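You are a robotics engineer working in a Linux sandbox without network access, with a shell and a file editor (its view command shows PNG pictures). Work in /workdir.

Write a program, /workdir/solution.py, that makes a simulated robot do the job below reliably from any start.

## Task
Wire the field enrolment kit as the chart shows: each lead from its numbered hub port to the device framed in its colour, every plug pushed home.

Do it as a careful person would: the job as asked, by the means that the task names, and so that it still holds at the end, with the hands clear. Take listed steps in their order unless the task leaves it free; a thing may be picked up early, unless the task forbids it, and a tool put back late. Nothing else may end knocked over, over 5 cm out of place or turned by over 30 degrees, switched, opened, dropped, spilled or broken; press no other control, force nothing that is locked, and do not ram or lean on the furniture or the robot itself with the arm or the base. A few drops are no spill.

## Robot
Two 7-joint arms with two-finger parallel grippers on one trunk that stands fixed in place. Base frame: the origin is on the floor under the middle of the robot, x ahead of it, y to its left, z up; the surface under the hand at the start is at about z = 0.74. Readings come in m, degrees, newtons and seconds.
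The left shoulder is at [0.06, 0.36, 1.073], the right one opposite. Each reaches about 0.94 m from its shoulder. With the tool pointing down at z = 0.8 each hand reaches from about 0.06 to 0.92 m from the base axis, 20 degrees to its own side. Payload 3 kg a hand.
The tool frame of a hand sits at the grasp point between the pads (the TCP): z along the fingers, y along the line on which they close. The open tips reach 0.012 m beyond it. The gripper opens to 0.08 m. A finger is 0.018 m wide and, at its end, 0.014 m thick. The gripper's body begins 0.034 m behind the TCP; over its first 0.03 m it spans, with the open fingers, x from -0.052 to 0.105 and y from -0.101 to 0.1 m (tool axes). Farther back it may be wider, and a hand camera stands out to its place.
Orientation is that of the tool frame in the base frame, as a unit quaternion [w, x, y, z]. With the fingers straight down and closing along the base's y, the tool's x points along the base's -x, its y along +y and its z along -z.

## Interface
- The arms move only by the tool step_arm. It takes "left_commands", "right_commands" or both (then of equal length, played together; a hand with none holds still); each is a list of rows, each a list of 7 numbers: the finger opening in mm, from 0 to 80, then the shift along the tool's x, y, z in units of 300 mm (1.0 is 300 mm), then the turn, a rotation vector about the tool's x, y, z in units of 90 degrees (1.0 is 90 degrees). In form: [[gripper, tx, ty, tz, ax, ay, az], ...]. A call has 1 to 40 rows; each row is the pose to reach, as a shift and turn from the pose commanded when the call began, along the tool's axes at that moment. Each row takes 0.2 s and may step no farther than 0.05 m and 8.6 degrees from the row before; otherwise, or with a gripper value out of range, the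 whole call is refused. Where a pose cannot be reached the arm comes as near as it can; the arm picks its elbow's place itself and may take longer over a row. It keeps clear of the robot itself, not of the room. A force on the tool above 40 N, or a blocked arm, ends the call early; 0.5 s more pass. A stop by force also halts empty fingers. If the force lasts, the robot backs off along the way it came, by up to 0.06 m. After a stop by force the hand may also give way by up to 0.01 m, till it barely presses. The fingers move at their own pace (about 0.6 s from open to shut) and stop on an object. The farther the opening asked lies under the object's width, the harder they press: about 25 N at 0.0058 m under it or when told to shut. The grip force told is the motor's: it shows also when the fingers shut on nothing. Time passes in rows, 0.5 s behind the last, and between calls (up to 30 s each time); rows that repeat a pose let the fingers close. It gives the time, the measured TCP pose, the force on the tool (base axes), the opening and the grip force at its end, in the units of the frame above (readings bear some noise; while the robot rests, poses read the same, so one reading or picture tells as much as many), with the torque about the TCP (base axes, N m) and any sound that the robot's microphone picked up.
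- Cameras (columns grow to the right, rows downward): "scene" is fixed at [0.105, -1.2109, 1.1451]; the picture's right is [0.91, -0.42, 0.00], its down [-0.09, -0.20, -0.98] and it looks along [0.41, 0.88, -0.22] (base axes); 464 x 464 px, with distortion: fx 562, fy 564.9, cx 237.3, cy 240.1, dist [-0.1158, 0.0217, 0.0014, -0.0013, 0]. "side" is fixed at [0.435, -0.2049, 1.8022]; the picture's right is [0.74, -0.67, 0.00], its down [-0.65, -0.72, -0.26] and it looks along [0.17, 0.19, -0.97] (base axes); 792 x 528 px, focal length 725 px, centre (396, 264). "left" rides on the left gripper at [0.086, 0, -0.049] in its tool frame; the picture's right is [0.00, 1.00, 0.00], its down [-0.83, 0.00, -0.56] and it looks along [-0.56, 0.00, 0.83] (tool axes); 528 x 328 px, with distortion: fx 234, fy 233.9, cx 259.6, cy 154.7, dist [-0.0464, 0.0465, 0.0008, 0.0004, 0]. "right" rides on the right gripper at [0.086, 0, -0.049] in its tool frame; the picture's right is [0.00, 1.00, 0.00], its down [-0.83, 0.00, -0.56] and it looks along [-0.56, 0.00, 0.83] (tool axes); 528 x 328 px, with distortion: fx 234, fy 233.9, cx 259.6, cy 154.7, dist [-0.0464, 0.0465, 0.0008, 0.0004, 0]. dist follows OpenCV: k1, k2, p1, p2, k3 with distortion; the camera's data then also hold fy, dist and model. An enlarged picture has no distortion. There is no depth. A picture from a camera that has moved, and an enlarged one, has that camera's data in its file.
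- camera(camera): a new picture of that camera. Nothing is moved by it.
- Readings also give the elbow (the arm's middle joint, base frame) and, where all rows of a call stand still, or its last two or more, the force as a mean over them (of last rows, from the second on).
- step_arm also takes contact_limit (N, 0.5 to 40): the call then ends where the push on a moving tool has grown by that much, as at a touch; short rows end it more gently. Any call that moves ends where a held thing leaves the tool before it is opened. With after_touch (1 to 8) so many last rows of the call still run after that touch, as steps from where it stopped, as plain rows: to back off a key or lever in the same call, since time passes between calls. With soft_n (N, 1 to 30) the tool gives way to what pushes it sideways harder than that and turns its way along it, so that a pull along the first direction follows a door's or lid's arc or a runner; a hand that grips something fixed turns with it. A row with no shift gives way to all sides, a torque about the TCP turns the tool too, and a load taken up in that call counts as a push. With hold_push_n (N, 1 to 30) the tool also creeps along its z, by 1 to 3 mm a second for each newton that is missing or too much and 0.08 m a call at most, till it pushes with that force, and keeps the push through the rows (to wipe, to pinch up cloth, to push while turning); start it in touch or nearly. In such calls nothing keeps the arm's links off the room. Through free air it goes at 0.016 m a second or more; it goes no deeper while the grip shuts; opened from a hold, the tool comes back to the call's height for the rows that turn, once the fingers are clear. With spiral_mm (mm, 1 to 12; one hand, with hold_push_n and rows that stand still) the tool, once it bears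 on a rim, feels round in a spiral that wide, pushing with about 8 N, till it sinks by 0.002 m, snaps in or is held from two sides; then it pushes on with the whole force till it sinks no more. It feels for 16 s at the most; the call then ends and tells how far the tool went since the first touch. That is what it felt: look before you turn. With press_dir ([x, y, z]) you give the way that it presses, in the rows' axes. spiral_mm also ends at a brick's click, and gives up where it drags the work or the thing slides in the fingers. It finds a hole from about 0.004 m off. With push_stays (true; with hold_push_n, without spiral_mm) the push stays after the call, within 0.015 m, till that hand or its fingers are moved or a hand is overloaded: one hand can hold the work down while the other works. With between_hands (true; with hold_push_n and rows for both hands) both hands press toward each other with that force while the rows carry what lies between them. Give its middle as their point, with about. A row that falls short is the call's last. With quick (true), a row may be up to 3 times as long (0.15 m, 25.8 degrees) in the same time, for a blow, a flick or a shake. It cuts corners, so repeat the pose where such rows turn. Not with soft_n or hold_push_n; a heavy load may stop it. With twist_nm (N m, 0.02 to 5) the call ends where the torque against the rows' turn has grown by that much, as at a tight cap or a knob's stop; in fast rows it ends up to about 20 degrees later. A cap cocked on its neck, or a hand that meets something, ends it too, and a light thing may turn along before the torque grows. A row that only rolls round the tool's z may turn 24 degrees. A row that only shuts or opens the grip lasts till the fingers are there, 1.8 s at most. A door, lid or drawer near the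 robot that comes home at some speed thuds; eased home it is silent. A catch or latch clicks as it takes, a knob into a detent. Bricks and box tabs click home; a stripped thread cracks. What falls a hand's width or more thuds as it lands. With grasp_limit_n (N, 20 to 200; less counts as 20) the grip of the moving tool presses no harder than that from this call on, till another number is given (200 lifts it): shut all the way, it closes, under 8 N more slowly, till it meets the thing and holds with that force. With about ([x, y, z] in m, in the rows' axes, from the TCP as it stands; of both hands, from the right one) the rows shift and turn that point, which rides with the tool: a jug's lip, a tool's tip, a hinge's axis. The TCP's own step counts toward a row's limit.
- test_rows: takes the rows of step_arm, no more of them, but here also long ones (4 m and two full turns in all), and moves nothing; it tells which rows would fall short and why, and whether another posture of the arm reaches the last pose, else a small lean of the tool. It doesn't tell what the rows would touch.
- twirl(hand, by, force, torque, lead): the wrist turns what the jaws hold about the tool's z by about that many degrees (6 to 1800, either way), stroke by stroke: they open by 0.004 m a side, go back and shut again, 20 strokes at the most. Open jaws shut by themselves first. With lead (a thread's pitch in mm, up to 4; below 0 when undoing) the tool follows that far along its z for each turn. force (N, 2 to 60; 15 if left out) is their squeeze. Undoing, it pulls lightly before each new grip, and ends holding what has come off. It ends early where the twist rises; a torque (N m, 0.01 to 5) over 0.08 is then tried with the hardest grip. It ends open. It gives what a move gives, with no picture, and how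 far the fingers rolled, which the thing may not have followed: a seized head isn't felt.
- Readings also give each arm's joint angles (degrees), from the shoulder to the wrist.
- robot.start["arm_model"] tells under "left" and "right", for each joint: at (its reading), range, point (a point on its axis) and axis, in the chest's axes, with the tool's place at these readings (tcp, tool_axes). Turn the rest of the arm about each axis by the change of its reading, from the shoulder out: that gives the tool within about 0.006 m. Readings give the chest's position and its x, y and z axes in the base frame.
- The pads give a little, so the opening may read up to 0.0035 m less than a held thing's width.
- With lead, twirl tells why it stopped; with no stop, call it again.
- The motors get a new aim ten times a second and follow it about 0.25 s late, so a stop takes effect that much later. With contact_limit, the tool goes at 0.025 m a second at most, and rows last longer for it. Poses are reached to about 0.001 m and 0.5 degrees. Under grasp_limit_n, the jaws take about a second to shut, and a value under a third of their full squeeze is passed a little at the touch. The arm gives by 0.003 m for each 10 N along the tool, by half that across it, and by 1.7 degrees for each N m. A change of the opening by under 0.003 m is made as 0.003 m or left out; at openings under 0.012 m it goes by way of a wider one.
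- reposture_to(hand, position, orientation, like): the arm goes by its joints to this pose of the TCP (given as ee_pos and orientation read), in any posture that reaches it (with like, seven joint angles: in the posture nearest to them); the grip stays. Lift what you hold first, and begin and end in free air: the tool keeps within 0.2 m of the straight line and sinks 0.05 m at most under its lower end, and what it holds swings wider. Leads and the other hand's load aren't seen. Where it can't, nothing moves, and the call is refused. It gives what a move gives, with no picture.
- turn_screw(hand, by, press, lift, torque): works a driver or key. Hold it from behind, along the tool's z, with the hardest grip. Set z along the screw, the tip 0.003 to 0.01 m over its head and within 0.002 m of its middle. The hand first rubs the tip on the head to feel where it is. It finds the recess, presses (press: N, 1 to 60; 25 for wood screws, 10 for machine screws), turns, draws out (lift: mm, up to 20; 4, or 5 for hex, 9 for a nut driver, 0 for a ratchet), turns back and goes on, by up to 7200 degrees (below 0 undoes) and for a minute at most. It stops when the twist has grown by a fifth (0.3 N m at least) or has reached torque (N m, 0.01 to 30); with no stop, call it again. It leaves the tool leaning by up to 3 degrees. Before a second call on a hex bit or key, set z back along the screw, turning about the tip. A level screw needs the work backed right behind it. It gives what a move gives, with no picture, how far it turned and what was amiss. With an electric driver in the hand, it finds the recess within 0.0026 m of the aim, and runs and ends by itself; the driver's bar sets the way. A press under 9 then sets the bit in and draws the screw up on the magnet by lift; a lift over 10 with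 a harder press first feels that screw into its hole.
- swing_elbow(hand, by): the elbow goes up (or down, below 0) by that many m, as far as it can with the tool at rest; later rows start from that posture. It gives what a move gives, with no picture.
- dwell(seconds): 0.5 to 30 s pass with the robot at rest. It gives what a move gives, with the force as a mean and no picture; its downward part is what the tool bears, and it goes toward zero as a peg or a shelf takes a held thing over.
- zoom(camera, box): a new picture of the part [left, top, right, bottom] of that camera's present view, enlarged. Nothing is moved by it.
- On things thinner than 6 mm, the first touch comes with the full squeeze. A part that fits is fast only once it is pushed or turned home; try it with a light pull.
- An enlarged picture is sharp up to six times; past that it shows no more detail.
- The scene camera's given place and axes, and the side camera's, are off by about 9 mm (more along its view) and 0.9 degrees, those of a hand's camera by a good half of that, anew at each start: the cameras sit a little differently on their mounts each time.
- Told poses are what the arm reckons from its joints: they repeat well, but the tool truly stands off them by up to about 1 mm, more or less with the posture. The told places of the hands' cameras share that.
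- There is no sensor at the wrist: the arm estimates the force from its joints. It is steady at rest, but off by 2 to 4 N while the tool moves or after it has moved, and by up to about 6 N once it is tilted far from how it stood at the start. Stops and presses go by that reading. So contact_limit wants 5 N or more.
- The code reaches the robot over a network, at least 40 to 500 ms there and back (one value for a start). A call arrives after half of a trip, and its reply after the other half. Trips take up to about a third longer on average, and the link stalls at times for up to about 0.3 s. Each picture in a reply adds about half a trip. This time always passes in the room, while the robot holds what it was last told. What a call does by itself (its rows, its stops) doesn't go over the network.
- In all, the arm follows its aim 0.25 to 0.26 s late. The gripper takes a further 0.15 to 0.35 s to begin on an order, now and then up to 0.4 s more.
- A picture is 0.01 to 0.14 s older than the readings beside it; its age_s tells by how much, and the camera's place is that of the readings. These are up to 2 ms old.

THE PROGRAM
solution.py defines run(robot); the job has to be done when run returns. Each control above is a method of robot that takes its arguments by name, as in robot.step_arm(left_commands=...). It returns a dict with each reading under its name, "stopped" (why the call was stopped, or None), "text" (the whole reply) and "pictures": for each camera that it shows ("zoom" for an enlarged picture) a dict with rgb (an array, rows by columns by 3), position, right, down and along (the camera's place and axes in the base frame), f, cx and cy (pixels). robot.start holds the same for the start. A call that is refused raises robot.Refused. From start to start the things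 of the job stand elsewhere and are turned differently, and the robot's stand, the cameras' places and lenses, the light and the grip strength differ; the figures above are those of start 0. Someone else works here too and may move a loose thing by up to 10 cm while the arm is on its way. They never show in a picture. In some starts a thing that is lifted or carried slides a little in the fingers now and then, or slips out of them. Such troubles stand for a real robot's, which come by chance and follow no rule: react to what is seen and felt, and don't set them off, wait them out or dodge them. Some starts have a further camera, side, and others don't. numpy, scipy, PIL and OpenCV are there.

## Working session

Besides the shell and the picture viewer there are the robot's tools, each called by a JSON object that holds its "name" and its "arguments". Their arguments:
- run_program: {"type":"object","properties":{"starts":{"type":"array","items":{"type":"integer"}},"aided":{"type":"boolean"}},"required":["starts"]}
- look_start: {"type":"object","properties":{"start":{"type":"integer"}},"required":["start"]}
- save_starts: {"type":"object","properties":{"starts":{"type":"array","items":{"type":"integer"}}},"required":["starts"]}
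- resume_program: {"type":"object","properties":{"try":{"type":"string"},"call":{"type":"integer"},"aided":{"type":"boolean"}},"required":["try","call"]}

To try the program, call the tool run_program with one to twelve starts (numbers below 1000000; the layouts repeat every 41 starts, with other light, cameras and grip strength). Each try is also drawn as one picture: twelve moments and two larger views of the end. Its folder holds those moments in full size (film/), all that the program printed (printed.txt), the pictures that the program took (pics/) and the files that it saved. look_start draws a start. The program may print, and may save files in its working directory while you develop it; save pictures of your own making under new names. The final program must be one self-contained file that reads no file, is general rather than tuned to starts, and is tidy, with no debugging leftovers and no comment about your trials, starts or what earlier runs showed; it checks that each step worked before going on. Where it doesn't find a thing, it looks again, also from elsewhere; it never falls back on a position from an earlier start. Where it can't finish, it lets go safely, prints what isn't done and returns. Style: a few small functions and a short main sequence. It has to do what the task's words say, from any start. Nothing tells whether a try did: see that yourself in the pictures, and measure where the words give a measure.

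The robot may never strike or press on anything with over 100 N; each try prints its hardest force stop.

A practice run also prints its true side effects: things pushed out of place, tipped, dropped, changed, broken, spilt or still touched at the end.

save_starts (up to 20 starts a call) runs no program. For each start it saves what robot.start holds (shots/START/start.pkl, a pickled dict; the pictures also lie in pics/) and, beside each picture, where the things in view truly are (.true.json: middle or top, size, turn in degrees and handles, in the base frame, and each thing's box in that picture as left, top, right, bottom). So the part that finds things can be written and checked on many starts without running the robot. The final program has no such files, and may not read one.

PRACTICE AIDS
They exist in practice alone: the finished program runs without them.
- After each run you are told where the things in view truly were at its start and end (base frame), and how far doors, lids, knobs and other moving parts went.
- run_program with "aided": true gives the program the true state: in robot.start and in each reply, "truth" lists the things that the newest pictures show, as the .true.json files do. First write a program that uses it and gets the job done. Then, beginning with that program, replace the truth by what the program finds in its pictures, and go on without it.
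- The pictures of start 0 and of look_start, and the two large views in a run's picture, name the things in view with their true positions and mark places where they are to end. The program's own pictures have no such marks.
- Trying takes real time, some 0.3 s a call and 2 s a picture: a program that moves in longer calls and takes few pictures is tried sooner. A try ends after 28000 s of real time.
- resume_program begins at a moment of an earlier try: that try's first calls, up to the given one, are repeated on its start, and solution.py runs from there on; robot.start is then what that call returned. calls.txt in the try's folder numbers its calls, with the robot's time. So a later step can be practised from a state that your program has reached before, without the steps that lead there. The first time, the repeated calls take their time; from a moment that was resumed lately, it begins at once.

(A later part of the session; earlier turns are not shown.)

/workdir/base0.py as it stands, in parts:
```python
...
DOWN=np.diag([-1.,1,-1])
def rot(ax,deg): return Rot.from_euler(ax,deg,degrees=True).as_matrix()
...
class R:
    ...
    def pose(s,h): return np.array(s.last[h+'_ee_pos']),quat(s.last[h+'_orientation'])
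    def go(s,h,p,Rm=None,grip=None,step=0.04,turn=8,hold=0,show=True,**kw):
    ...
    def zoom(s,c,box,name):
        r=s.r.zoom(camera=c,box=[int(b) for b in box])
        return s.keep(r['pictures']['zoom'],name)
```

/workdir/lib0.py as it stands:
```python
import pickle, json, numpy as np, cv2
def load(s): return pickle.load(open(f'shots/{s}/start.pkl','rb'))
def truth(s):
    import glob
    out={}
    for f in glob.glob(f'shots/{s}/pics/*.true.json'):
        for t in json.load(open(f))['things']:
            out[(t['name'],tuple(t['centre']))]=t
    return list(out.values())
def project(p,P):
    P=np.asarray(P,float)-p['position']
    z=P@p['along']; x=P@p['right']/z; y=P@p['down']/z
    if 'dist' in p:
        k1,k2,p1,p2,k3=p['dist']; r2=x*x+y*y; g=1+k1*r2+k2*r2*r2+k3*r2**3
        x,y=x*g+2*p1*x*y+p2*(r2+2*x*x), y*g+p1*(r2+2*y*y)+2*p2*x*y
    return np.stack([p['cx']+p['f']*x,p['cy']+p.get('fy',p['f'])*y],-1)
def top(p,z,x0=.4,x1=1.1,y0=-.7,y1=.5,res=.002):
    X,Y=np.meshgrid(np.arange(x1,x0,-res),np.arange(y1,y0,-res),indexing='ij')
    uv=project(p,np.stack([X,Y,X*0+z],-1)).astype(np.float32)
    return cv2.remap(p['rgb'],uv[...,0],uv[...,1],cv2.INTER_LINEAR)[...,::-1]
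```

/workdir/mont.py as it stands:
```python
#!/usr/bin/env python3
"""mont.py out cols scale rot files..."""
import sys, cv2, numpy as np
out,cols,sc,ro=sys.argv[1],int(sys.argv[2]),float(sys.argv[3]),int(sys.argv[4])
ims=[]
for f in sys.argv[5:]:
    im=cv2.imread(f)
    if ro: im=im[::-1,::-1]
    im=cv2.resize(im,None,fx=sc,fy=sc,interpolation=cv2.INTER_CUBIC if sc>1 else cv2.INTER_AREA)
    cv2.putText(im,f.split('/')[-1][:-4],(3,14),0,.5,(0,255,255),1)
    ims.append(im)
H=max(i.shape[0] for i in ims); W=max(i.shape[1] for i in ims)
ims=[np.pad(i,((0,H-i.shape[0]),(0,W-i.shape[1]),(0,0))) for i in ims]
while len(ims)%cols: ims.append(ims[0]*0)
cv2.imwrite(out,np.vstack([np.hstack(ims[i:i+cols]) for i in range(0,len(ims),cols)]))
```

View /workdir/v/m.png

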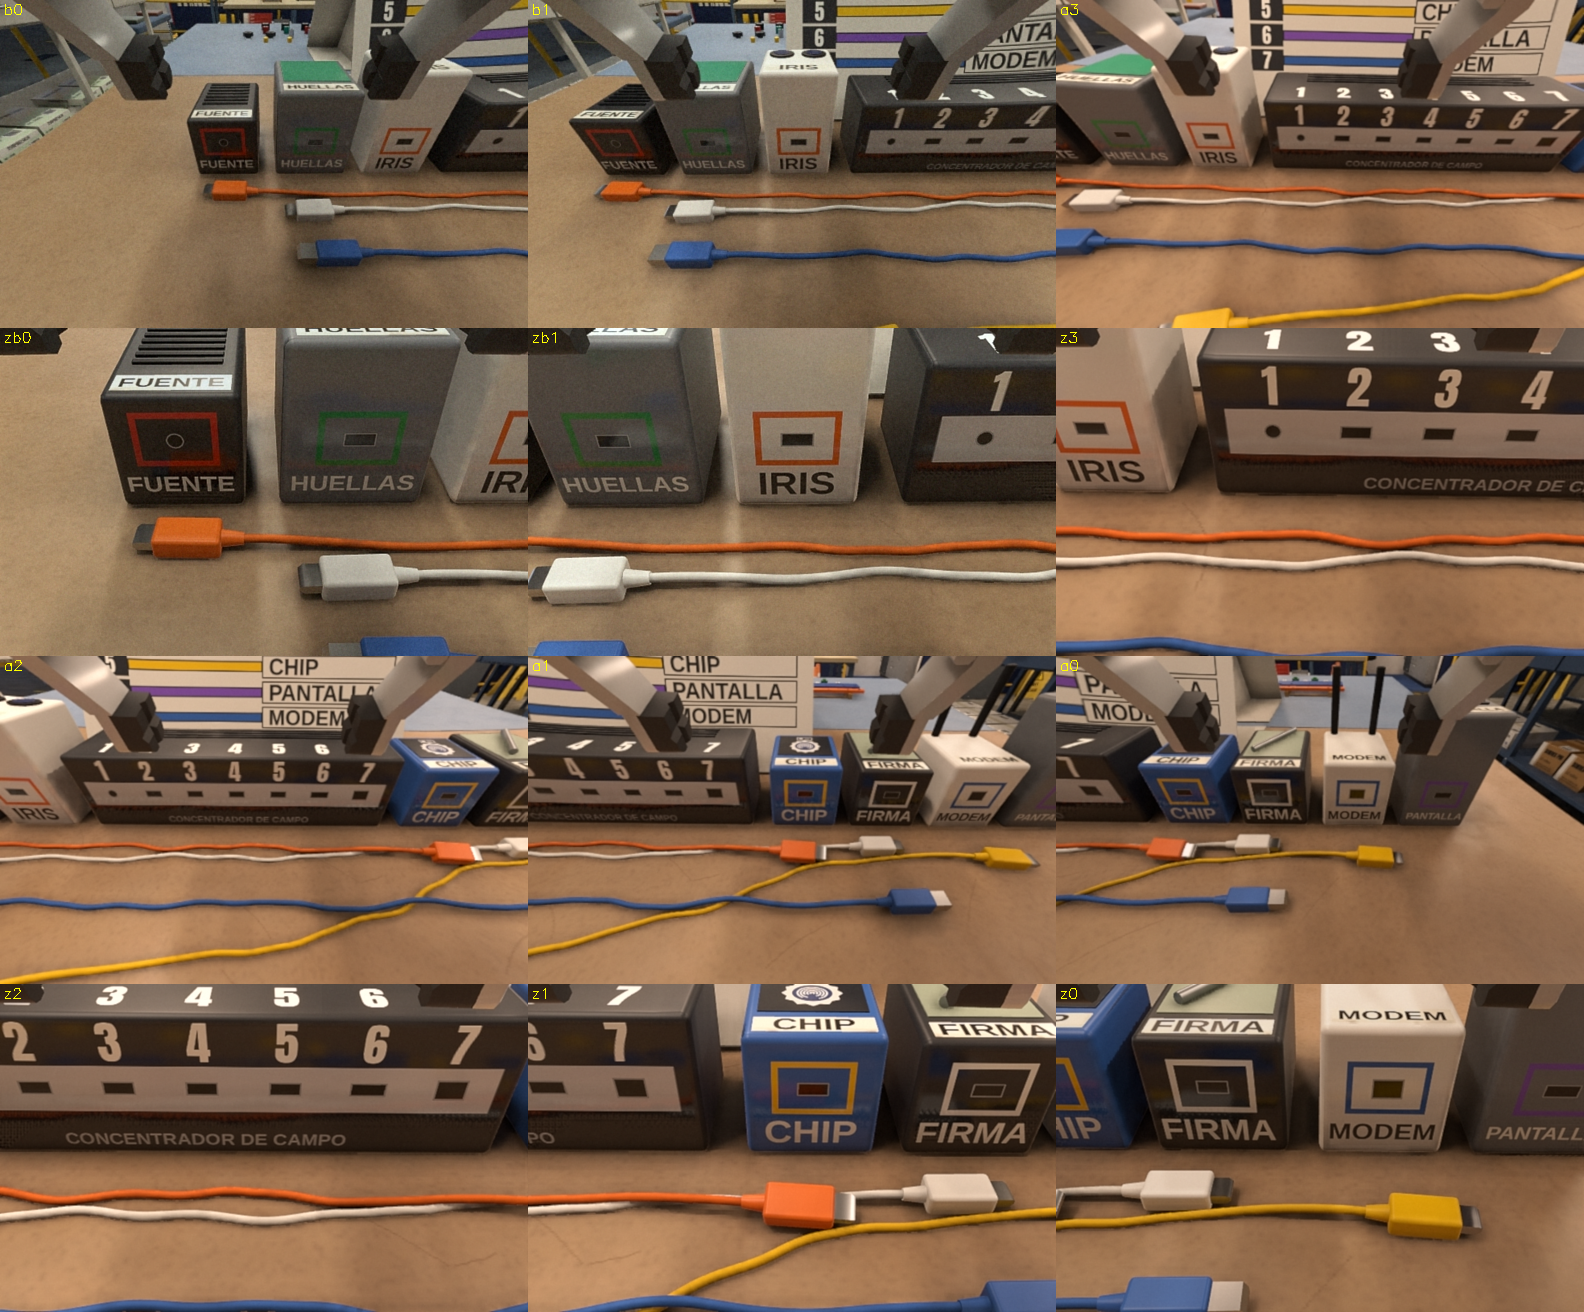

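View /workdir/v/m2.png

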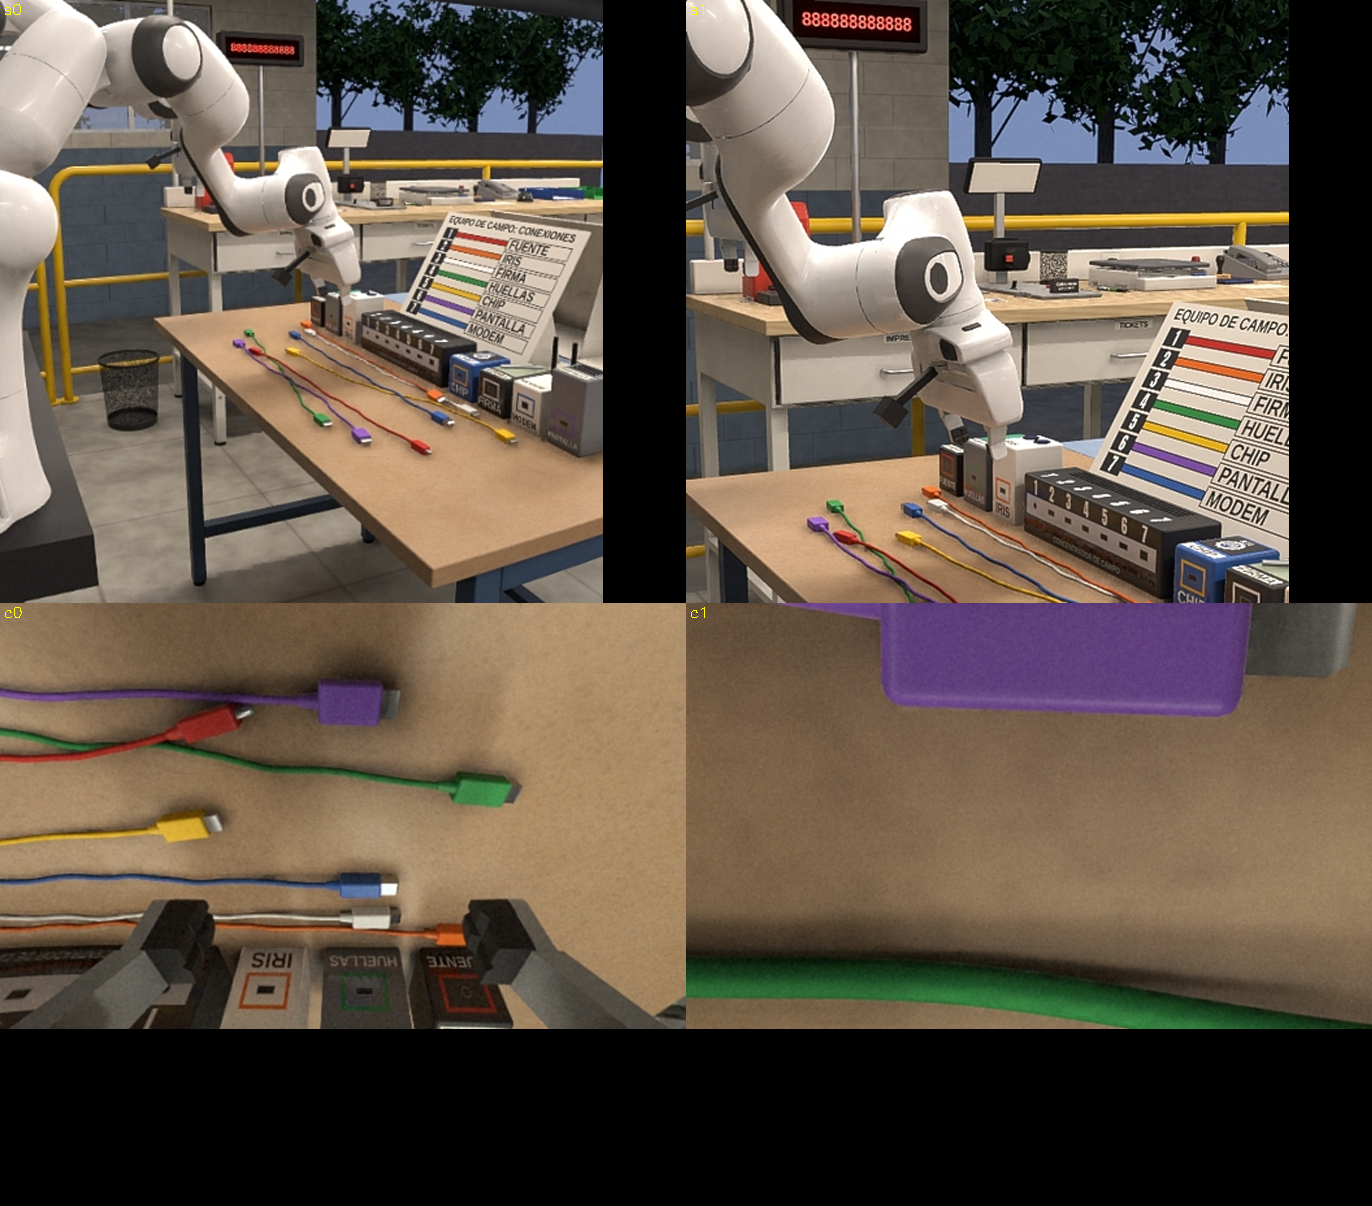

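```bash
cd /workdir && cat >> lib0.py <<'E'
def lp(f): return pickle.load(open(f,'rb'))[0]
def front(p,x,y0,y1,z0=.73,z1=.87,res=.0005):
    Z,Y=np.meshgrid(np.arange(z1,z0,-res),np.arange(y1,y0,-res),indexing='ij')
    uv=project(p,np.stack([Y*0+x,Y,Z],-1)).astype(np.float32)
    return np.ascontiguousarray(cv2.remap(p['rgb'],uv[...,0],uv[...,1],cv2.INTER_CUBIC)[...,::-1])
def grid(im,y1,z1,res,step=.01):
    H,W=im.shape[:2]
    for k in range(0,1000):
        u=int(round(k*step/res))
        if u<W:
            cv2.line(im,(u,0),(u,8 if k%2 else 14),(0,255,255),1)
            if k%4==0: cv2.putText(im,'%.0f'%((y1-k*step)*1000),(u+2,22),0,.35,(0,255,255),1)
        if u<H:
            cv2.line(im,(0,u),(10,u),(0,255,255),1); cv2.putText(im,'%.0f'%((z1-k*step)*1000),(12,u+3),0,.35,(0,255,255),1)
    return im
E
python3 -c "
from lib0 import *
R='runs/003_start0/'
def best(a,b,y0,y1):
    A,B=lp(R+a+'.pkl'),lp(R+b+'.pkl'); out=[]
    for x in np.arange(.77,.83,.0005):
        u,v=[front(p,x,y0,y1,.745,.80).mean(2).ravel() for p in (A,B)]
        out.append((np.corrcoef(u,v)[0,1],x))
    print(a,b,max(out))
best('a2','a3',-.13,0.03); best('a1','a2',-.27,-.1); best('a0','a1',-.44,-.28); best('b0','b1',.08,.26)
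x=.8
ims=[grid(front(lp(R+n+'.pkl'),x,y1-.4,y1),y1,.87,.0005)[:280,:800] for n,y1 in [('b0',.32),('b1',.28),('a3',.2),('a2',.08),('a1',-.08),('a0',-.2)]]
cv2.imwrite('v/m.png',np.vstack([np.hstack(ims[i:i+2]) for i in range(0,6,2)]))
"
```

```text
a2 a3 (np.float64(0.8462416313691339), np.float64(0.7874999999999981))
a1 a2 (np.float64(0.7184950926043145), np.float64(0.787999999999998))
a0 a1 (np.float64(0.6767819916635948), np.float64(0.8069999999999959))
b0 b1 (np.float64(0.6329509790193916), np.float64(0.8009999999999966))
```

View /workdir/v/m.png

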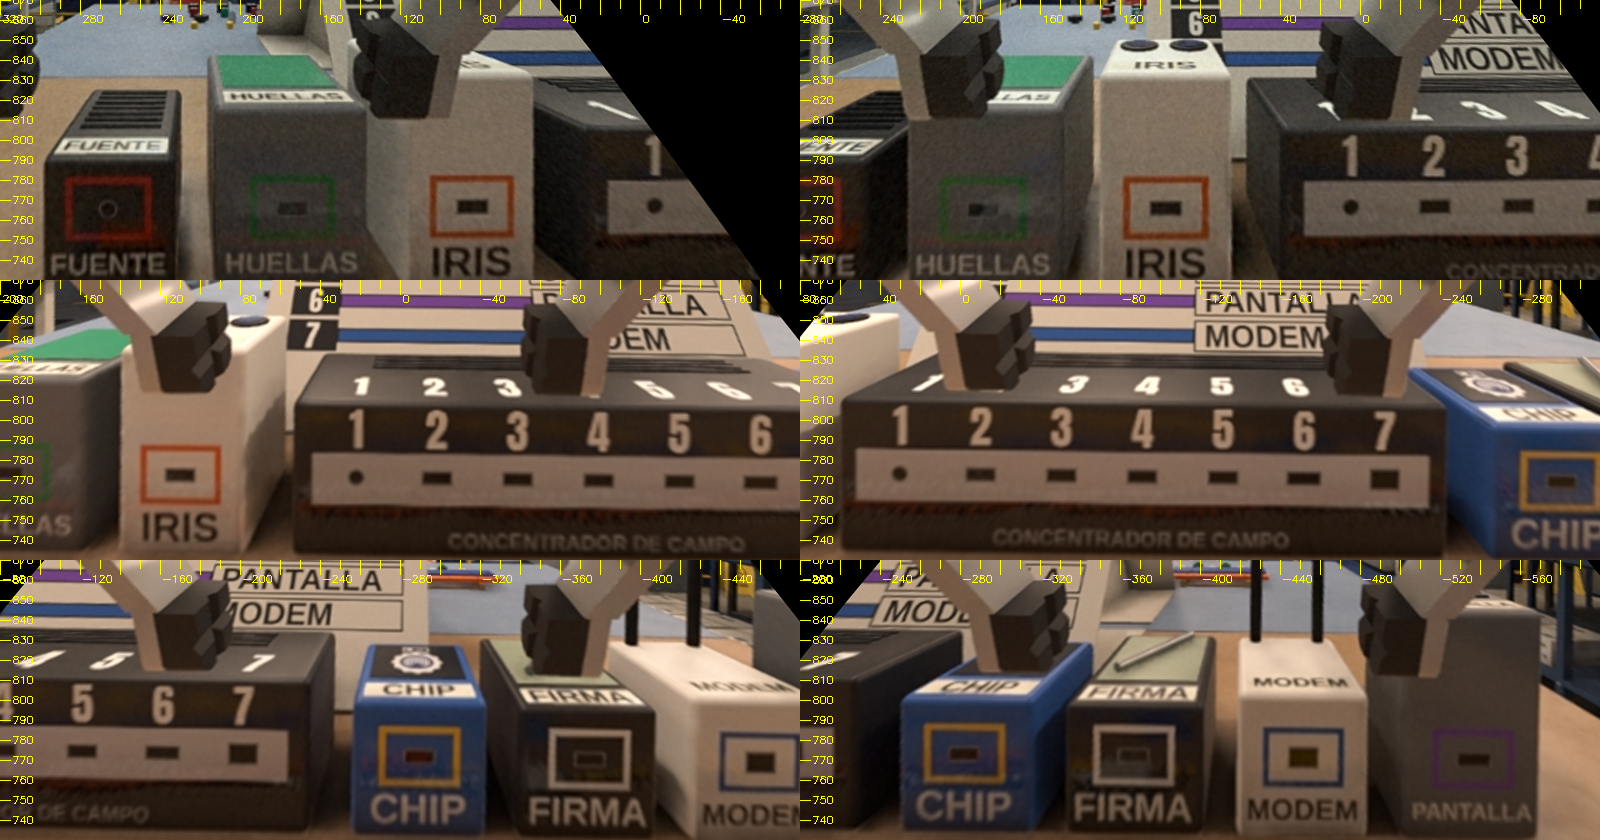

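```bash
cd /workdir && cat base0.py > solution.py; cat >> solution.py <<'E'
def ori(yaw,pitch,roll=0): return rot('z',yaw)@rot('x',roll)@rot('y',-pitch)@DOWN
def aim(r,h,target,Rm,dist,**k):
    look=Rm@np.array([-.56,0,.83]); look/=np.linalg.norm(look)
    cam=np.array(target)-look*dist
    r.go(h,cam-Rm@np.array([.086,0,-.049]),Rm,hold=2,**k)
def run(robot):
    r=R(robot)
    r.go('left',[0.5,0.45,1.05],DOWN)
    for h,yc in (('right',-0.08),('left',-0.02)):
        s=1 if h=='left' else -1
        r.go(h,[0.6,yc,0.95],DOWN)
        for i,(yaw,pitch,roll,d,dy) in enumerate([(0,15,0,.22,0),(35,15,0,.22,0),(-35,15,0,.22,0),(0,0,0,.22,0),(0,25,0,.22,0),(0,15,20,.22,0),(0,15,-20,.22,0),(0,15,0,.22,.06),(0,15,0,.22,-.06),(0,15,0,.32,0),(0,15,0,.19,0)]):
            aim(r,h,[.788,yc+dy,.79],ori(yaw,pitch,roll),d)
            r.zoom(h,[100,50,420,249],f'{h}_cal{i}')
        r.go(h,[0.55,s*0.3,0.92],DOWN)
        r.go(h,[0.58,(0.36 if h=='left' else -0.56),0.80],ori(0,-10))
        for g in (80,40,16,0):
            r.go(h,r.pose(h)[0],grip=g,hold=4)
            r.zoom(h,[110,170,410,328] if g>20 else [200,200,330,281],f'{h}_fin{g}')
        p=r.pose(h)[0]
        r.go(h,[p[0],p[1],0.77],DOWN,hold=1)
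        L=r.go(h,[p[0],p[1],0.74],DOWN,step=.002,contact_limit=6); print(L['text'])
        r.go(h,[p[0],p[1],0.95],DOWN,grip=80)
        if h=='right':
            r.go(h,[0.72,-0.51,0.80],DOWN,grip=16,hold=2)
            L=r.go(h,[0.79,-0.51,0.785],DOWN,step=.002,contact_limit=6); print(L['text'])
            r.zoom('scene',[340,200,464,380],'probe')
            r.go(h,[0.70,-0.51,0.80],ori(0,15),hold=2)
            for n,(P,yaw) in enumerate([((.607,-.451),-90),((.531,-.299),-90),((.694,-.372),-90)]):
                r.go(h,[P[0]-.03,P[1],0.88],DOWN,grip=80)
                aim(r,h,[*P,.746],ori(0,-20),.125)
                r.zoom(h,[200,115,330,196],f'plug{n}')
                r.go(h,[P[0]-.03,P[1],0.88],DOWN,grip=80)
            r.go(h,[0.5,-0.45,1.05],DOWN)
E
```

```text
(no output)
```

{"name": "run_program", "arguments": {"starts": [0]}}

```text
start 0: the program ran to its end; ended at 109 s after 90 calls; force stops 0; side effects: none; picture: runs/004_start0/film.png
truly, at the start (base frame, m): red lead middle [0.596, -0.178, 0.743]; red plug middle [0.572, 0.092, 0.746], turned 15.0 degrees; red plug middle [0.607, -0.451, 0.746], turned -178.0 degrees; green lead middle [0.574, -0.031, 0.743]; green plug middle [0.613, 0.239, 0.745], turned -6.0 degrees; green plug middle [0.531, -0.299, 0.745], turned 178.0 degrees; orange lead middle [0.753, -0.018, 0.743]; orange plug middle [0.759, 0.254, 0.745], turned -2.0 degrees; orange plug middle [0.742, -0.291, 0.748], turned 175.0 degrees; yellow lead middle [0.693, -0.207, 0.743]; yellow plug middle [0.64, 0.058, 0.745], turned 9.0 degrees; yellow plug middle [0.738, -0.471, 0.745], turned 175.0 degrees; white lead middle [0.743, -0.09, 0.743]; white plug middle [0.735, 0.182, 0.745], turned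 2.0 degrees; white plug middle [0.752, -0.363, 0.745], turned -179.0 degrees; blue lead middle [0.694, -0.1, 0.744]
truly, at the end (base frame, m): red lead middle [0.596, -0.178, 0.743]; red plug middle [0.572, 0.092, 0.746], turned 15.0 degrees; red plug middle [0.607, -0.451, 0.746], turned -178.0 degrees; green lead middle [0.574, -0.031, 0.743]; green plug middle [0.613, 0.239, 0.745], turned -6.0 degrees; green plug middle [0.531, -0.299, 0.745], turned 178.0 degrees; orange lead middle [0.753, -0.018, 0.743]; orange plug middle [0.759, 0.254, 0.745], turned -2.0 degrees; orange plug middle [0.742, -0.291, 0.748], turned 175.0 degrees; yellow lead middle [0.693, -0.207, 0.743]; yellow plug middle [0.64, 0.058, 0.745], turned 9.0 degrees; yellow plug middle [0.738, -0.471, 0.745], turned 175.0 degrees; white lead middle [0.743, -0.09, 0.743]; white plug middle [0.735, 0.182, 0.745], turned 2.0 degrees; white plug middle [0.752, -0.363, 0.745], turned -179.0 degrees; blue lead middle [0.694, -0.1, 0.744]
79, 0.0406, 0.9093] F [-1.0, 0.4, -2.0] open 0.08 0.1 None t 85.6 [] 1.3
go left [ 0.7177 -0.08    0.9092] -> [0.7173, -0.0804, 0.9082] F [-0.9, 2.1, -1.4] open 0.08 0.0 None t 87.5 [] 1.4
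go left [ 0.6422 -0.02    0.9748] -> [0.6425, -0.0199, 0.9757] F [0.2, 1.3, -1.9] open 0.08 0.1 None t 89.1 [] 1.2
go left [ 0.7403 -0.02    0.8896] -> [0.7392, -0.0195, 0.8891] F [-0.5, 1.6, -1.8] open 0.08 0.1 None t 91.0 [] 1.4
go left [0.55 0.3  0.92] -> [0.5497, 0.2991, 0.9199] F [-0.1, -0.3, -1.8] open 0.08 0.1 None t 93.6 [] 2.0
go left [0.58 0.36 0.8 ] -> [0.5795, 0.3605, 0.799] F [-2.2, -0.3, -1.6] open 0.08 0.1 None t 95.0 [] 1.4
go left [0.5795 0.3605 0.799 ] -> [0.5794, 0.3604, 0.7993] F [-2.1, 0.4, -1.9] open 0.08 0.0 None t 96.5 [] 1.1
go left [0.5794 0.3604 0.7993] -> [0.5794, 0.3604, 0.7992] F [-2.2, 0.4, -1.9] open 0.04 0.0 None t 98.6 [] 1.4
go left [0.5794 0.3604 0.7992] -> [0.5794, 0.3604, 0.7992] F [-2.1, 0.4, -1.8] open 0.016 0.1 None t 100.6 [] 1.7
go left [0.5794 0.3604 0.7992] -> [0.5794, 0.3604, 0.7992] F [-2.1, 0.4, -1.8] open 0.0 19.6 None t 102.7 [] 1.6
go left [0.5794 0.3604 0.77  ] -> [0.5802, 0.3607, 0.7704] F [-0.7, 1.0, -1.7] open 0.0 19.9 None t 103.9 [] 1.0
go left [0.5794 0.3604 0.74  ] -> [0.5799, 0.3596, 0.7523] F [-0.9, 1.7, -1.7] open 0.0 19.4 stopped in row 12 (left hand): the force on the tool changed by as much as was asked; the commanded pose now lies on the row's line, as far along as the tool got t 106.9 [] 2.9
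t: 106.9
left_ee_pos: [0.5799, 0.3596, 0.7523]
left_orientation: [0.002, 0.0, 1.0, 0.0]
left_ft_force: [-0.9, 1.7, -1.7]
left_torque: [-0.07, -0.1, 0.17]
left_opening: 0.0
left_grasp_force: 19.4
left_joint angles: [-2.1, 31.5, 1.7, 130.7, -2.8, 17.7, 2.1]
left_elbow: [0.2951, 0.366, 1.299]
right_ee_pos: [0.4999, -0.4504, 1.05]
right_orientation: [0.002, -0.002, 1.0, -0.001]
right_ft_force: [-1.7, -0.6, -1.5]
right_torque: [0.05, -0.12, 0.09]
right_opening: 0.08
right_grasp_force: 0.1
right_joint angles: [-18.2, -15.7, 6.3, 139.0, 2.0, 56.4, -13.3]
right_elbow: [0.0572, -0.3489, 1.3989]
left joints allow a turn about the tool's z of: [250.0, -160.0]
chest position: [-0.0002, 0.0, 1.0729]
chest axes: [[1.0, 0.0, 0.0], [0.0, 1.0, 0.0], [0.0, 0.0, 1.0]]
stopped in row 12 (left hand): the force on the tool changed by as much as was asked; the commanded pose now lies on the row's line, as far along as the tool got
go left [0.5794 0.3604 0.95  ] -> [0.58, 0.3604, 0.9504] F [-0.5, 0.4, -0.2] open 0.08 0.1 None t 108.5 [] 1.4
```

```bash
cd /workdir; R=runs/004_start0; grep -A3 -E "^go right \[ *0.(5|7)[0-9]* +-0.5" $R/printed.txt | grep "^go" | cut -c1-200; ./mont.py v/m.png 3 1 1 $R/{right_fin80,right_fin16,right_fin0,left_fin80,left_fin16,left_fin0,plug0,plug1,plug2,right_cal1,right_cal4}.png; ./mont.py v/m2.png 1 1.5 0 $R/probe.png
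```

```text
go right [ 0.58 -0.56  0.8 ] -> [0.5785, -0.5608, 0.8007] F [0.0, -0.3, 0.5] open 0.08 0.0 None t 29.6 [] 1.8
go right [ 0.5785 -0.5608  0.8007] -> [0.5781, -0.5604, 0.8005] F [-0.4, -0.5, -0.5] open 0.08 0.0 None t 31.1 [] 1.2
go right [ 0.5781 -0.5604  0.8005] -> [0.5781, -0.5604, 0.8005] F [-0.4, -0.5, -0.4] open 0.04 0.0 None t 33.2 [] 1.5
go right [ 0.5781 -0.5604  0.8005] -> [0.5781, -0.5604, 0.8005] F [-0.5, -0.5, -0.3] open 0.016 0.0 None t 35.2 [] 1.5
go right [ 0.5781 -0.5604  0.8005] -> [0.5781, -0.5604, 0.8005] F [-0.5, -0.5, -0.3] open 0.0 19.8 None t 37.3 [] 1.3
go right [ 0.5781 -0.5604  0.77  ] -> [0.5781, -0.5601, 0.7705] F [1.8, 0.0, 0.2] open 0.0 19.5 None t 38.5 [] 0.9
go right [ 0.5781 -0.5604  0.74  ] -> [0.578, -0.5603, 0.7524] F [0.1, 2.4, 1.9] open 0.0 19.9 stopped in row 12 (right hand): the force on the tool changed by as much as was asked; the commanded pose
go right [ 0.5781 -0.5604  0.95  ] -> [0.5787, -0.5609, 0.9493] F [1.1, 0.9, -3.4] open 0.08 0.0 None t 43.0 [] 1.2
go right [ 0.72 -0.51  0.8 ] -> [0.719, -0.5096, 0.8001] F [-0.6, 0.4, -2.4] open 0.0158 0.0 None t 45.2 [] 1.9
go right [ 0.79  -0.51   0.785] -> [0.7325, -0.5095, 0.7981] F [-1.7, -1.9, 0.7] open 0.0158 0.0 stopped in row 9 (right hand): the force on the tool changed by as much as was asked; the commanded pos
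go right [ 0.7  -0.51  0.8 ] -> [0.6995, -0.5108, 0.7998] F [1.7, -0.3, -1.5] open 0.0158 0.2 None t 48.9 [] 1.1
go right [ 0.577 -0.451  0.88 ] -> [0.5782, -0.4511, 0.8796] F [-1.7, 0.4, -1.5] open 0.08 0.0 None t 50.3 [] 1.3
go right [ 0.6408 -0.451   0.7918] -> [0.6397, -0.4496, 0.7917] F [-3.2, -1.3, 0.5] open 0.08 0.0 None t 51.8 [] 1.2
go right [ 0.577 -0.451  0.88 ] -> [0.5767, -0.4517, 0.8802] F [-0.4, 1.1, -1.6] open 0.08 0.1 None t 53.1 [] 0.9
```

View /workdir/v/m.png

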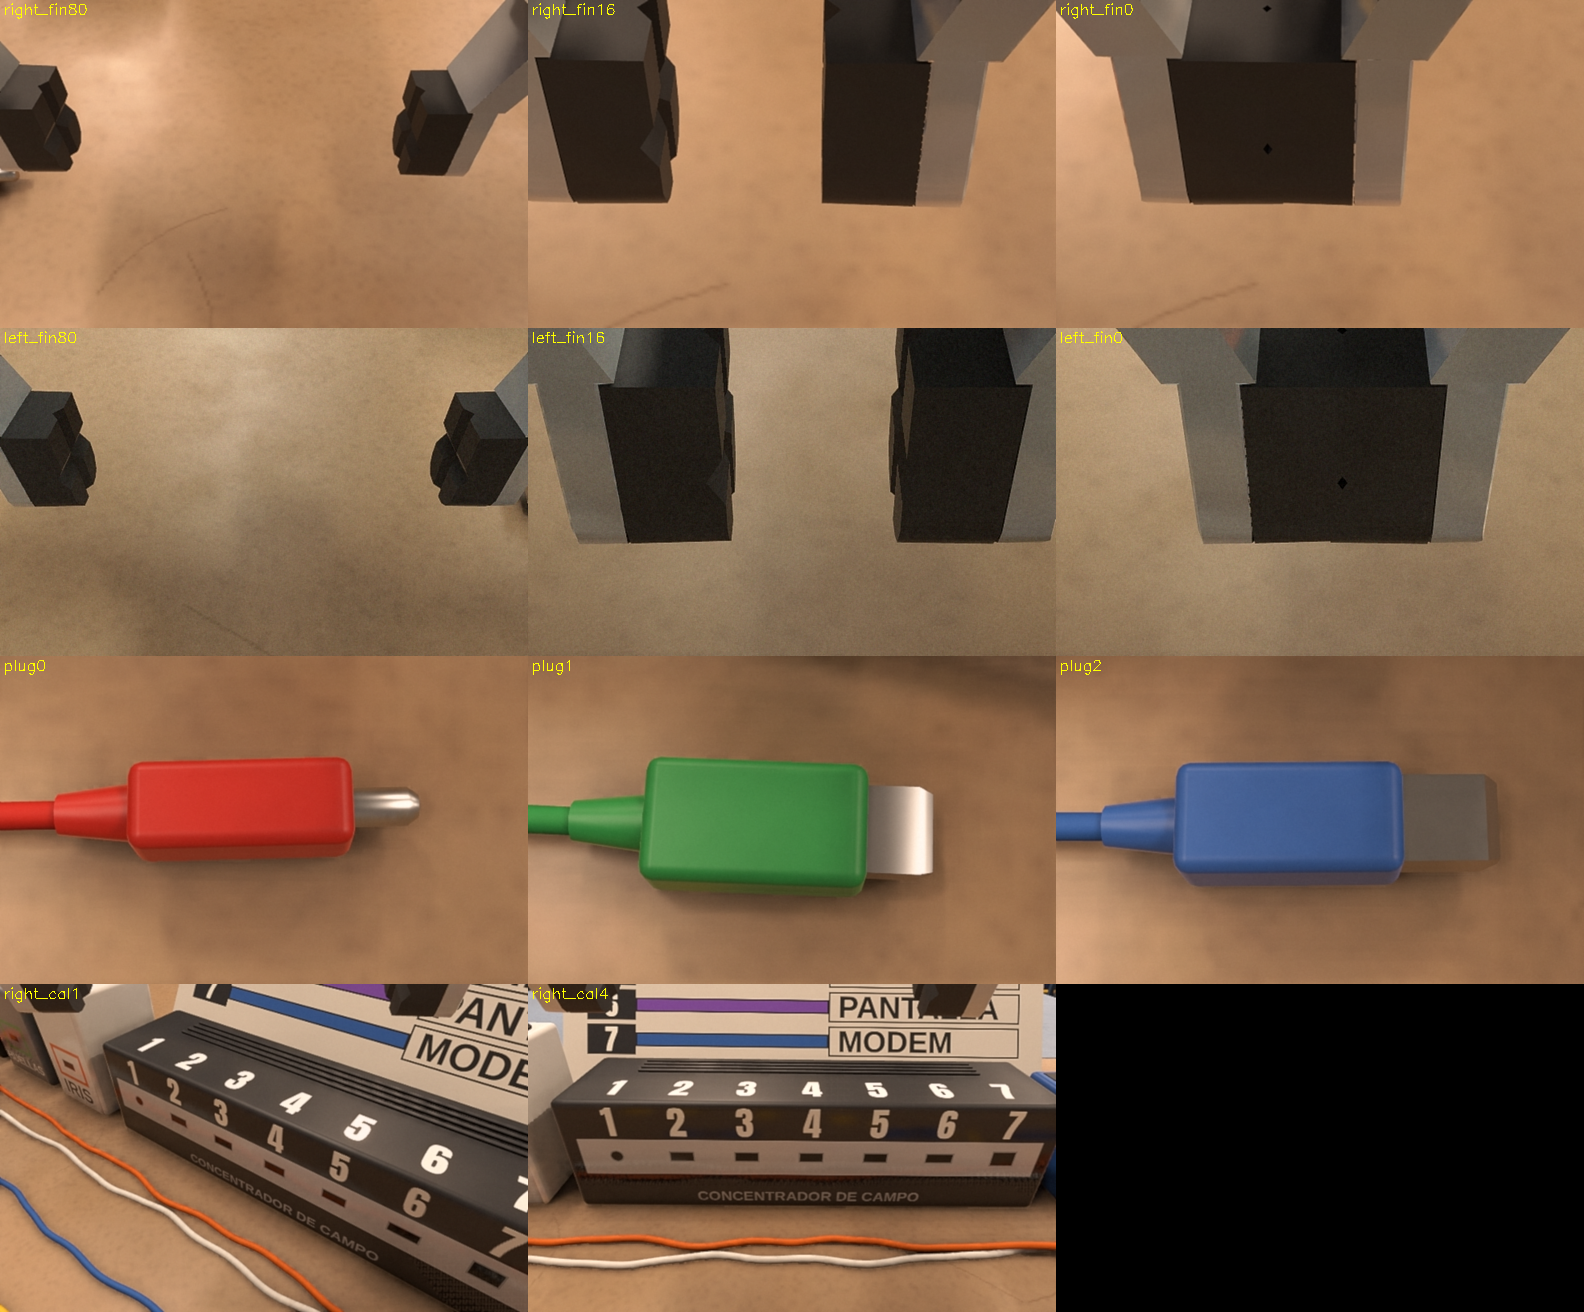

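View /workdir/v/m2.png

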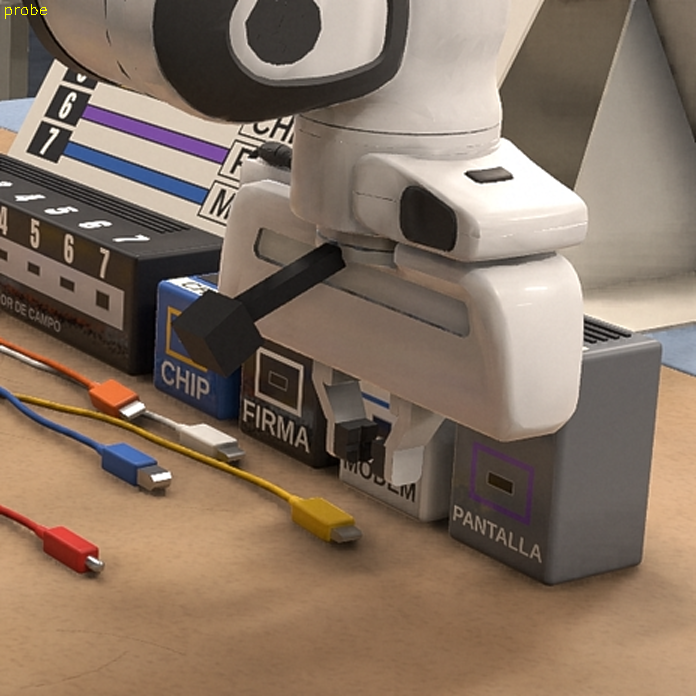

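```bash
cd /workdir && cat >> base0.py <<'E'
def ori(yaw,pitch,roll=0): return rot('z',yaw)@rot('x',roll)@rot('y',-pitch)@DOWN
def aim(r,h,target,Rm,dist,**k):
    look=Rm@np.array([-.56,0,.83]); look/=np.linalg.norm(look)
    cam=np.array(target)-look*dist
    r.go(h,cam-Rm@np.array([.086,0,-.049]),Rm,hold=2,**k)
E
cat base0.py > solution.py; cat >> solution.py <<'E'
def run(robot):
    r=R(robot); h='right'
    r.go(h,[0.68,-0.5,0.90],DOWN,grip=16,show=False)
    for y,z,pitch in [(-.51,.80,0),(-.51,.78,0),(-.51,.78,10),(-.51,.78,20),(-.51,.78,30),(-.435,.78,0),(-.435,.78,15),(-.06,.78,0),(-.06,.765,0)]:
        r.go(h,[0.715,y,z],ori(0,pitch),hold=1,show=False)
        print('pitch',pitch)
        L=r.go(h,[0.785,y,z],ori(0,pitch),step=.002,contact_limit=10)
        if z==.78 and y==-.51: r.zoom('side',[600,300,792,528],f'probe{pitch}')
        r.go(h,[0.70,y,z],show=False)
E
```

```text
(no output)
```

{"name": "run_program", "arguments": {"starts": [0]}}

```text
start 0: the program ran to its end; ended at 66 s after 32 calls; force stops 0; side effects: none; picture: runs/005_start0/film.png
truly, at the start (base frame, m): red lead middle [0.596, -0.178, 0.743]; red plug middle [0.572, 0.092, 0.746], turned 15.0 degrees; red plug middle [0.607, -0.451, 0.746], turned -178.0 degrees; green lead middle [0.574, -0.031, 0.743]; green plug middle [0.613, 0.239, 0.745], turned -6.0 degrees; green plug middle [0.531, -0.299, 0.745], turned 178.0 degrees; orange lead middle [0.753, -0.018, 0.743]; orange plug middle [0.759, 0.254, 0.745], turned -2.0 degrees; orange plug middle [0.742, -0.291, 0.748], turned 175.0 degrees; yellow lead middle [0.693, -0.207, 0.743]; yellow plug middle [0.64, 0.058, 0.745], turned 9.0 degrees; yellow plug middle [0.738, -0.471, 0.745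], turned 175.0 degrees; white lead middle [0.743, -0.09, 0.743]; white plug middle [0.735, 0.182, 0.745], turned 2.0 degrees; white plug middle [0.752, -0.363, 0.745], turned -179.0 degrees; blue lead middle [0.694, -0.1, 0.744]
truly, at the end (base frame, m): red lead middle [0.596, -0.178, 0.743]; red plug middle [0.572, 0.092, 0.746], turned 15.0 degrees; red plug middle [0.607, -0.451, 0.746], turned -178.0 degrees; green lead middle [0.574, -0.031, 0.743]; green plug middle [0.613, 0.239, 0.745], turned -6.0 degrees; green plug middle [0.531, -0.299, 0.745], turned 178.0 degrees; orange lead middle [0.753, -0.018, 0.743]; orange plug middle [0.759, 0.254, 0.745], turned -2.0 degrees; orange plug middle [0.742, -0.291, 0.748], turned 175.0 degrees; yellow lead middle [0.693, -0.207, 0.743]; yellow plug middle [0.64, 0.058, 0.745], turned 9.0 degrees; yellow plug middle [0.738, -0.471, 0.745], turned 175.0 degrees; white lead middle [0.743, -0.09, 0.743]; white plug middle [0.735, 0.182, 0.745], turned 2.0 degrees; white plug middle [0.752, -0.363, 0.745], turned -179.0 degrees; blue lead middle [0.694, -0.1, 0.744]
.8  ] -> [0.7327, -0.5103, 0.7997] F [-1.0, -0.2, -2.7] open 0.0162 0.1 stopped in row 12 (right hand): the force on the tool changed by as much as was asked; the commanded pose now lies on the row's line, as far along as the tool got t 6.7 [] 1.9
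pitch 0
go right [ 0.785 -0.51   0.78 ] -> [0.733, -0.5107, 0.7805] F [-2.5, -0.7, 0.1] open 0.0162 0.1 stopped in row 11 (right hand): the force on the tool changed by as much as was asked; the commanded pose now lies on the row's line, as far along as the tool got t 11.2 [] 1.9
pitch 10
go right [ 0.785 -0.51   0.78 ] -> [0.7416, -0.5102, 0.7803] F [-1.8, -2.0, -1.3] open 0.0162 0.1 stopped in row 16 (right hand): the force on the tool changed by as much as was asked; the commanded pose now lies on the row's line, as far along as the tool got t 17.0 [] 2.5
pitch 20
go right [ 0.785 -0.51   0.78 ] -> [0.7514, -0.5101, 0.7798] F [-1.0, -0.7, 0.7] open 0.0162 0.0 stopped in row 21 (right hand): the force on the tool changed by as much as was asked; the commanded pose now lies on the row's line, as far along as the tool got t 24.1 [] 3.8
pitch 30
go right [ 0.785 -0.51   0.78 ] -> [0.763, -0.5102, 0.7799] F [1.5, -1.8, -2.1] open 0.0162 0.1 stopped in row 27 (right hand): the force on the tool changed by as much as was asked; the commanded pose now lies on the row's line, as far along as the tool got t 32.2 [] 4.9
pitch 0
go right [ 0.785 -0.435  0.78 ] -> [0.7637, -0.4347, 0.78] F [-1.3, 2.2, 0.0] open 0.0162 0.0 stopped in row 27 (right hand): the force on the tool changed by as much as was asked; the commanded pose now lies on the row's line, as far along as the tool got t 40.7 [] 4.7
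pitch 15
go right [ 0.785 -0.435  0.78 ] -> [0.7729, -0.435, 0.7807] F [0.8, -0.1, -0.3] open 0.016 0.1 stopped in row 32 (right hand): the force on the tool changed by as much as was asked; the commanded pose now lies on the row's line, as far along as the tool got t 49.8 [] 4.7
pitch 0
go right [ 0.785 -0.06   0.78 ] -> [0.7742, -0.0597, 0.7806] F [-1.7, -1.3, 0.2] open 0.016 0.1 stopped in row 31 (right hand): the force on the tool changed by as much as was asked; the commanded pose now lies on the row's line, as far along as the tool got t 60.4 [] 5.7
pitch 0
go right [ 0.785 -0.06   0.765] -> [0.7329, -0.0599, 0.7648] F [-1.7, 0.8, 0.0] open 0.0162 0.1 stopped in row 12 (right hand): the force on the tool changed by as much as was asked; the commanded pose now lies on the row's line, as far along as the tool got t 65.3 [] 2.3
```

```bash
cd /workdir && cat > cal0.py <<'E'
from lib0 import *
from scipy.spatial.transform import Rotation as Rot
from scipy.optimize import least_squares
from scipy import ndimage as ni
def quat(q): return Rot.from_quat([q[1],q[2],q[3],q[0]]).as_matrix()
def ports(p,x,y):
    res=.0004
    im=front(p,x,y-.16,y+.16,.755,.805,res).astype(np.float32).mean(2)
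    bg=cv2.morphologyEx(im,cv2.MORPH_CLOSE,np.ones((1,61),np.uint8))
    bg2=cv2.morphologyEx(im,cv2.MORPH_CLOSE,np.ones((33,1),np.uint8))
    bg=np.minimum(bg,bg2)
    d=(bg-im)/(bg+5)
    lab,n=ni.label(d>.33); out=[]
    for i,sl in enumerate(ni.find_objects(lab)):
        m=lab==i+1; h=(sl[0].stop-sl[0].start)*res; w=(sl[1].stop-sl[1].start)*res
        if .004<h<.013 and .005<w<.019 and m.sum()*res*res>.68*h*w and bg[m].mean()>.5*np.percentile(im,90):
            W=np.clip((d-.15)/.3,0,1)*ni.binary_dilation(m,iterations=3)
            v,u=ni.center_of_mass(W)
            out.append((y+.16-u*res,.805-v*res,w,h))
    return sorted(out,reverse=True)
def fix(p,c):
    """camera with correction c (shift, rotvec) in the camera's own axes"""
    A=np.stack([p['right'],p['down'],p['along']],1)
    B=A@Rot.from_rotvec(c[3:6]).as_matrix()
    q=dict(p); q['position']=p['position']+A@c[:3]; q['right'],q['down'],q['along']=B.T
    return q
if __name__=='__main__':
  C={}
  for h in ('right','left'):
    obs=[]
    for i in range(11):
        p=lp(f'runs/004_start0/{h}_cal{i}.pkl')
        o=ports(p,.785,-.08)
        o=[b for b in o if abs(b[1]-.78)<.012]
        ks=[int(round((.032-b[0])/.038)) for b in o]
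        #print(h,i,ks,np.round(np.array(o)[:,:]*1000,1).tolist())
        P=np.array([[.785,b[0],b[1]] for b in o]); obs.append((p,np.array(ks),project(p,P)))
    print(np.round(np.array(o)*1000,1))
    def res(v,obs):
        return np.concatenate([(project(fix(p,v),np.stack([v[6]+v[10]*(3-k)*v[9],v[7]+(3-k)*v[9],v[8]+0*k],1))-uv).ravel() for p,k,uv in obs])
    def solve(obs): return least_squares(res,[0,0,0,0,0,0,.785,-.08,.78,.038,0],args=(obs,),loss='soft_l1',f_scale=.5,x_scale=.001)
    s=solve(obs); print(h,np.round(s.x*1000,2),'rms',s.fun.std()); C[h]=s.x
    for sub in ([0,1,2,3,4],[0,1,2,3,4,9],[1,2,3,4,5,6],[3,4,5,6,7,8,9,10]):
        print(sub,np.round(solve([obs[i] for i in sub]).x*1000,2))
  pickle.dump(C,open('cal0.pkl','wb'))
E
python3 cal0.py
```

```text
[[  18.7  782.7    6.8    6.4]
 [ -18.3  782.3   13.2    5.6]
 [ -55.3  781.7   13.2    6. ]
 [ -92.5  781.1   13.2    5.6]
 [-129.5  780.8   13.2    5.6]
 [-166.8  780.2   15.2    6. ]
 [-203.9  779.8   13.2    9.2]]
right [-5.8200e+00 -1.4000e-01 -4.7700e+00  6.1300e+00 -7.7100e+00 -7.7600e+00
  7.8416e+02 -1.0015e+02  7.8009e+02  3.8070e+01  2.9000e+00] rms 0.4427718282691599
[0, 1, 2, 3, 4] [-6.9800e+00 -4.8000e-01 -4.5200e+01  6.0700e+00 -6.5700e+00 -8.7400e+00
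  7.8350e+02 -1.0356e+02  7.7754e+02  4.5020e+01  1.9700e+00]
[0, 1, 2, 3, 4, 9] [ -5.2   -0.81  -5.51   5.7   -8.96  -6.82 784.12 -99.9  779.35  38.26
   4.83]
[1, 2, 3, 4, 5, 6] [-8.1000e+00 -2.2000e-01 -5.9600e+01  4.5500e+00 -5.9700e+00 -7.8400e+00
  7.8328e+02 -1.0528e+02  7.7779e+02  4.7380e+01  2.2000e+00]
[3, 4, 5, 6, 7, 8, 9, 10] [-8.2000e+00  4.5000e-01 -4.3500e+00  6.4300e+00 -7.7600e+00 -7.7000e+00
  7.8482e+02 -1.0254e+02  7.8027e+02  3.8080e+01  3.0400e+00]
[[  16.5  773.6    7.2    7.2]
 [ -23.4  774.1   14.4    6.8]
 [ -63.2  774.5   14.4    6.8]
 [-102.6  774.9   14.4    6.4]
 [-141.6  775.3   14.     6.4]]
left [-14.46  -8.66 -39.22   4.32  46.88   6.54 775.19 -89.41 766.71  35.32
  -4.71] rms 11.289673015704134
[0, 1, 2, 3, 4] [  34.3    50.45  -45.77  178.31 -120.21  -18.54  781.03 -100.48  776.24
   39.53  -10.89]
[0, 1, 2, 3, 4, 9] [   8.72    0.81 -101.89   15.33  -25.46  -35.16  780.01 -111.14  769.33
   44.61  -57.6 ]
[1, 2, 3, 4, 5, 6] [-5.51992079e+06 -2.84904140e+06 -9.75194329e+07  1.09800000e+01
  5.38800000e+01  2.75800000e+01 -5.20510350e+06 -2.56415951e+07
 -9.62417631e+06  1.33560784e+07  2.43900000e+01]
[3, 4, 5, 6, 7, 8, 9, 10] [-19.16 -16.89 -42.21   3.69  58.04   6.79 768.35 -88.87 761.78  35.6
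  -5.78]
```

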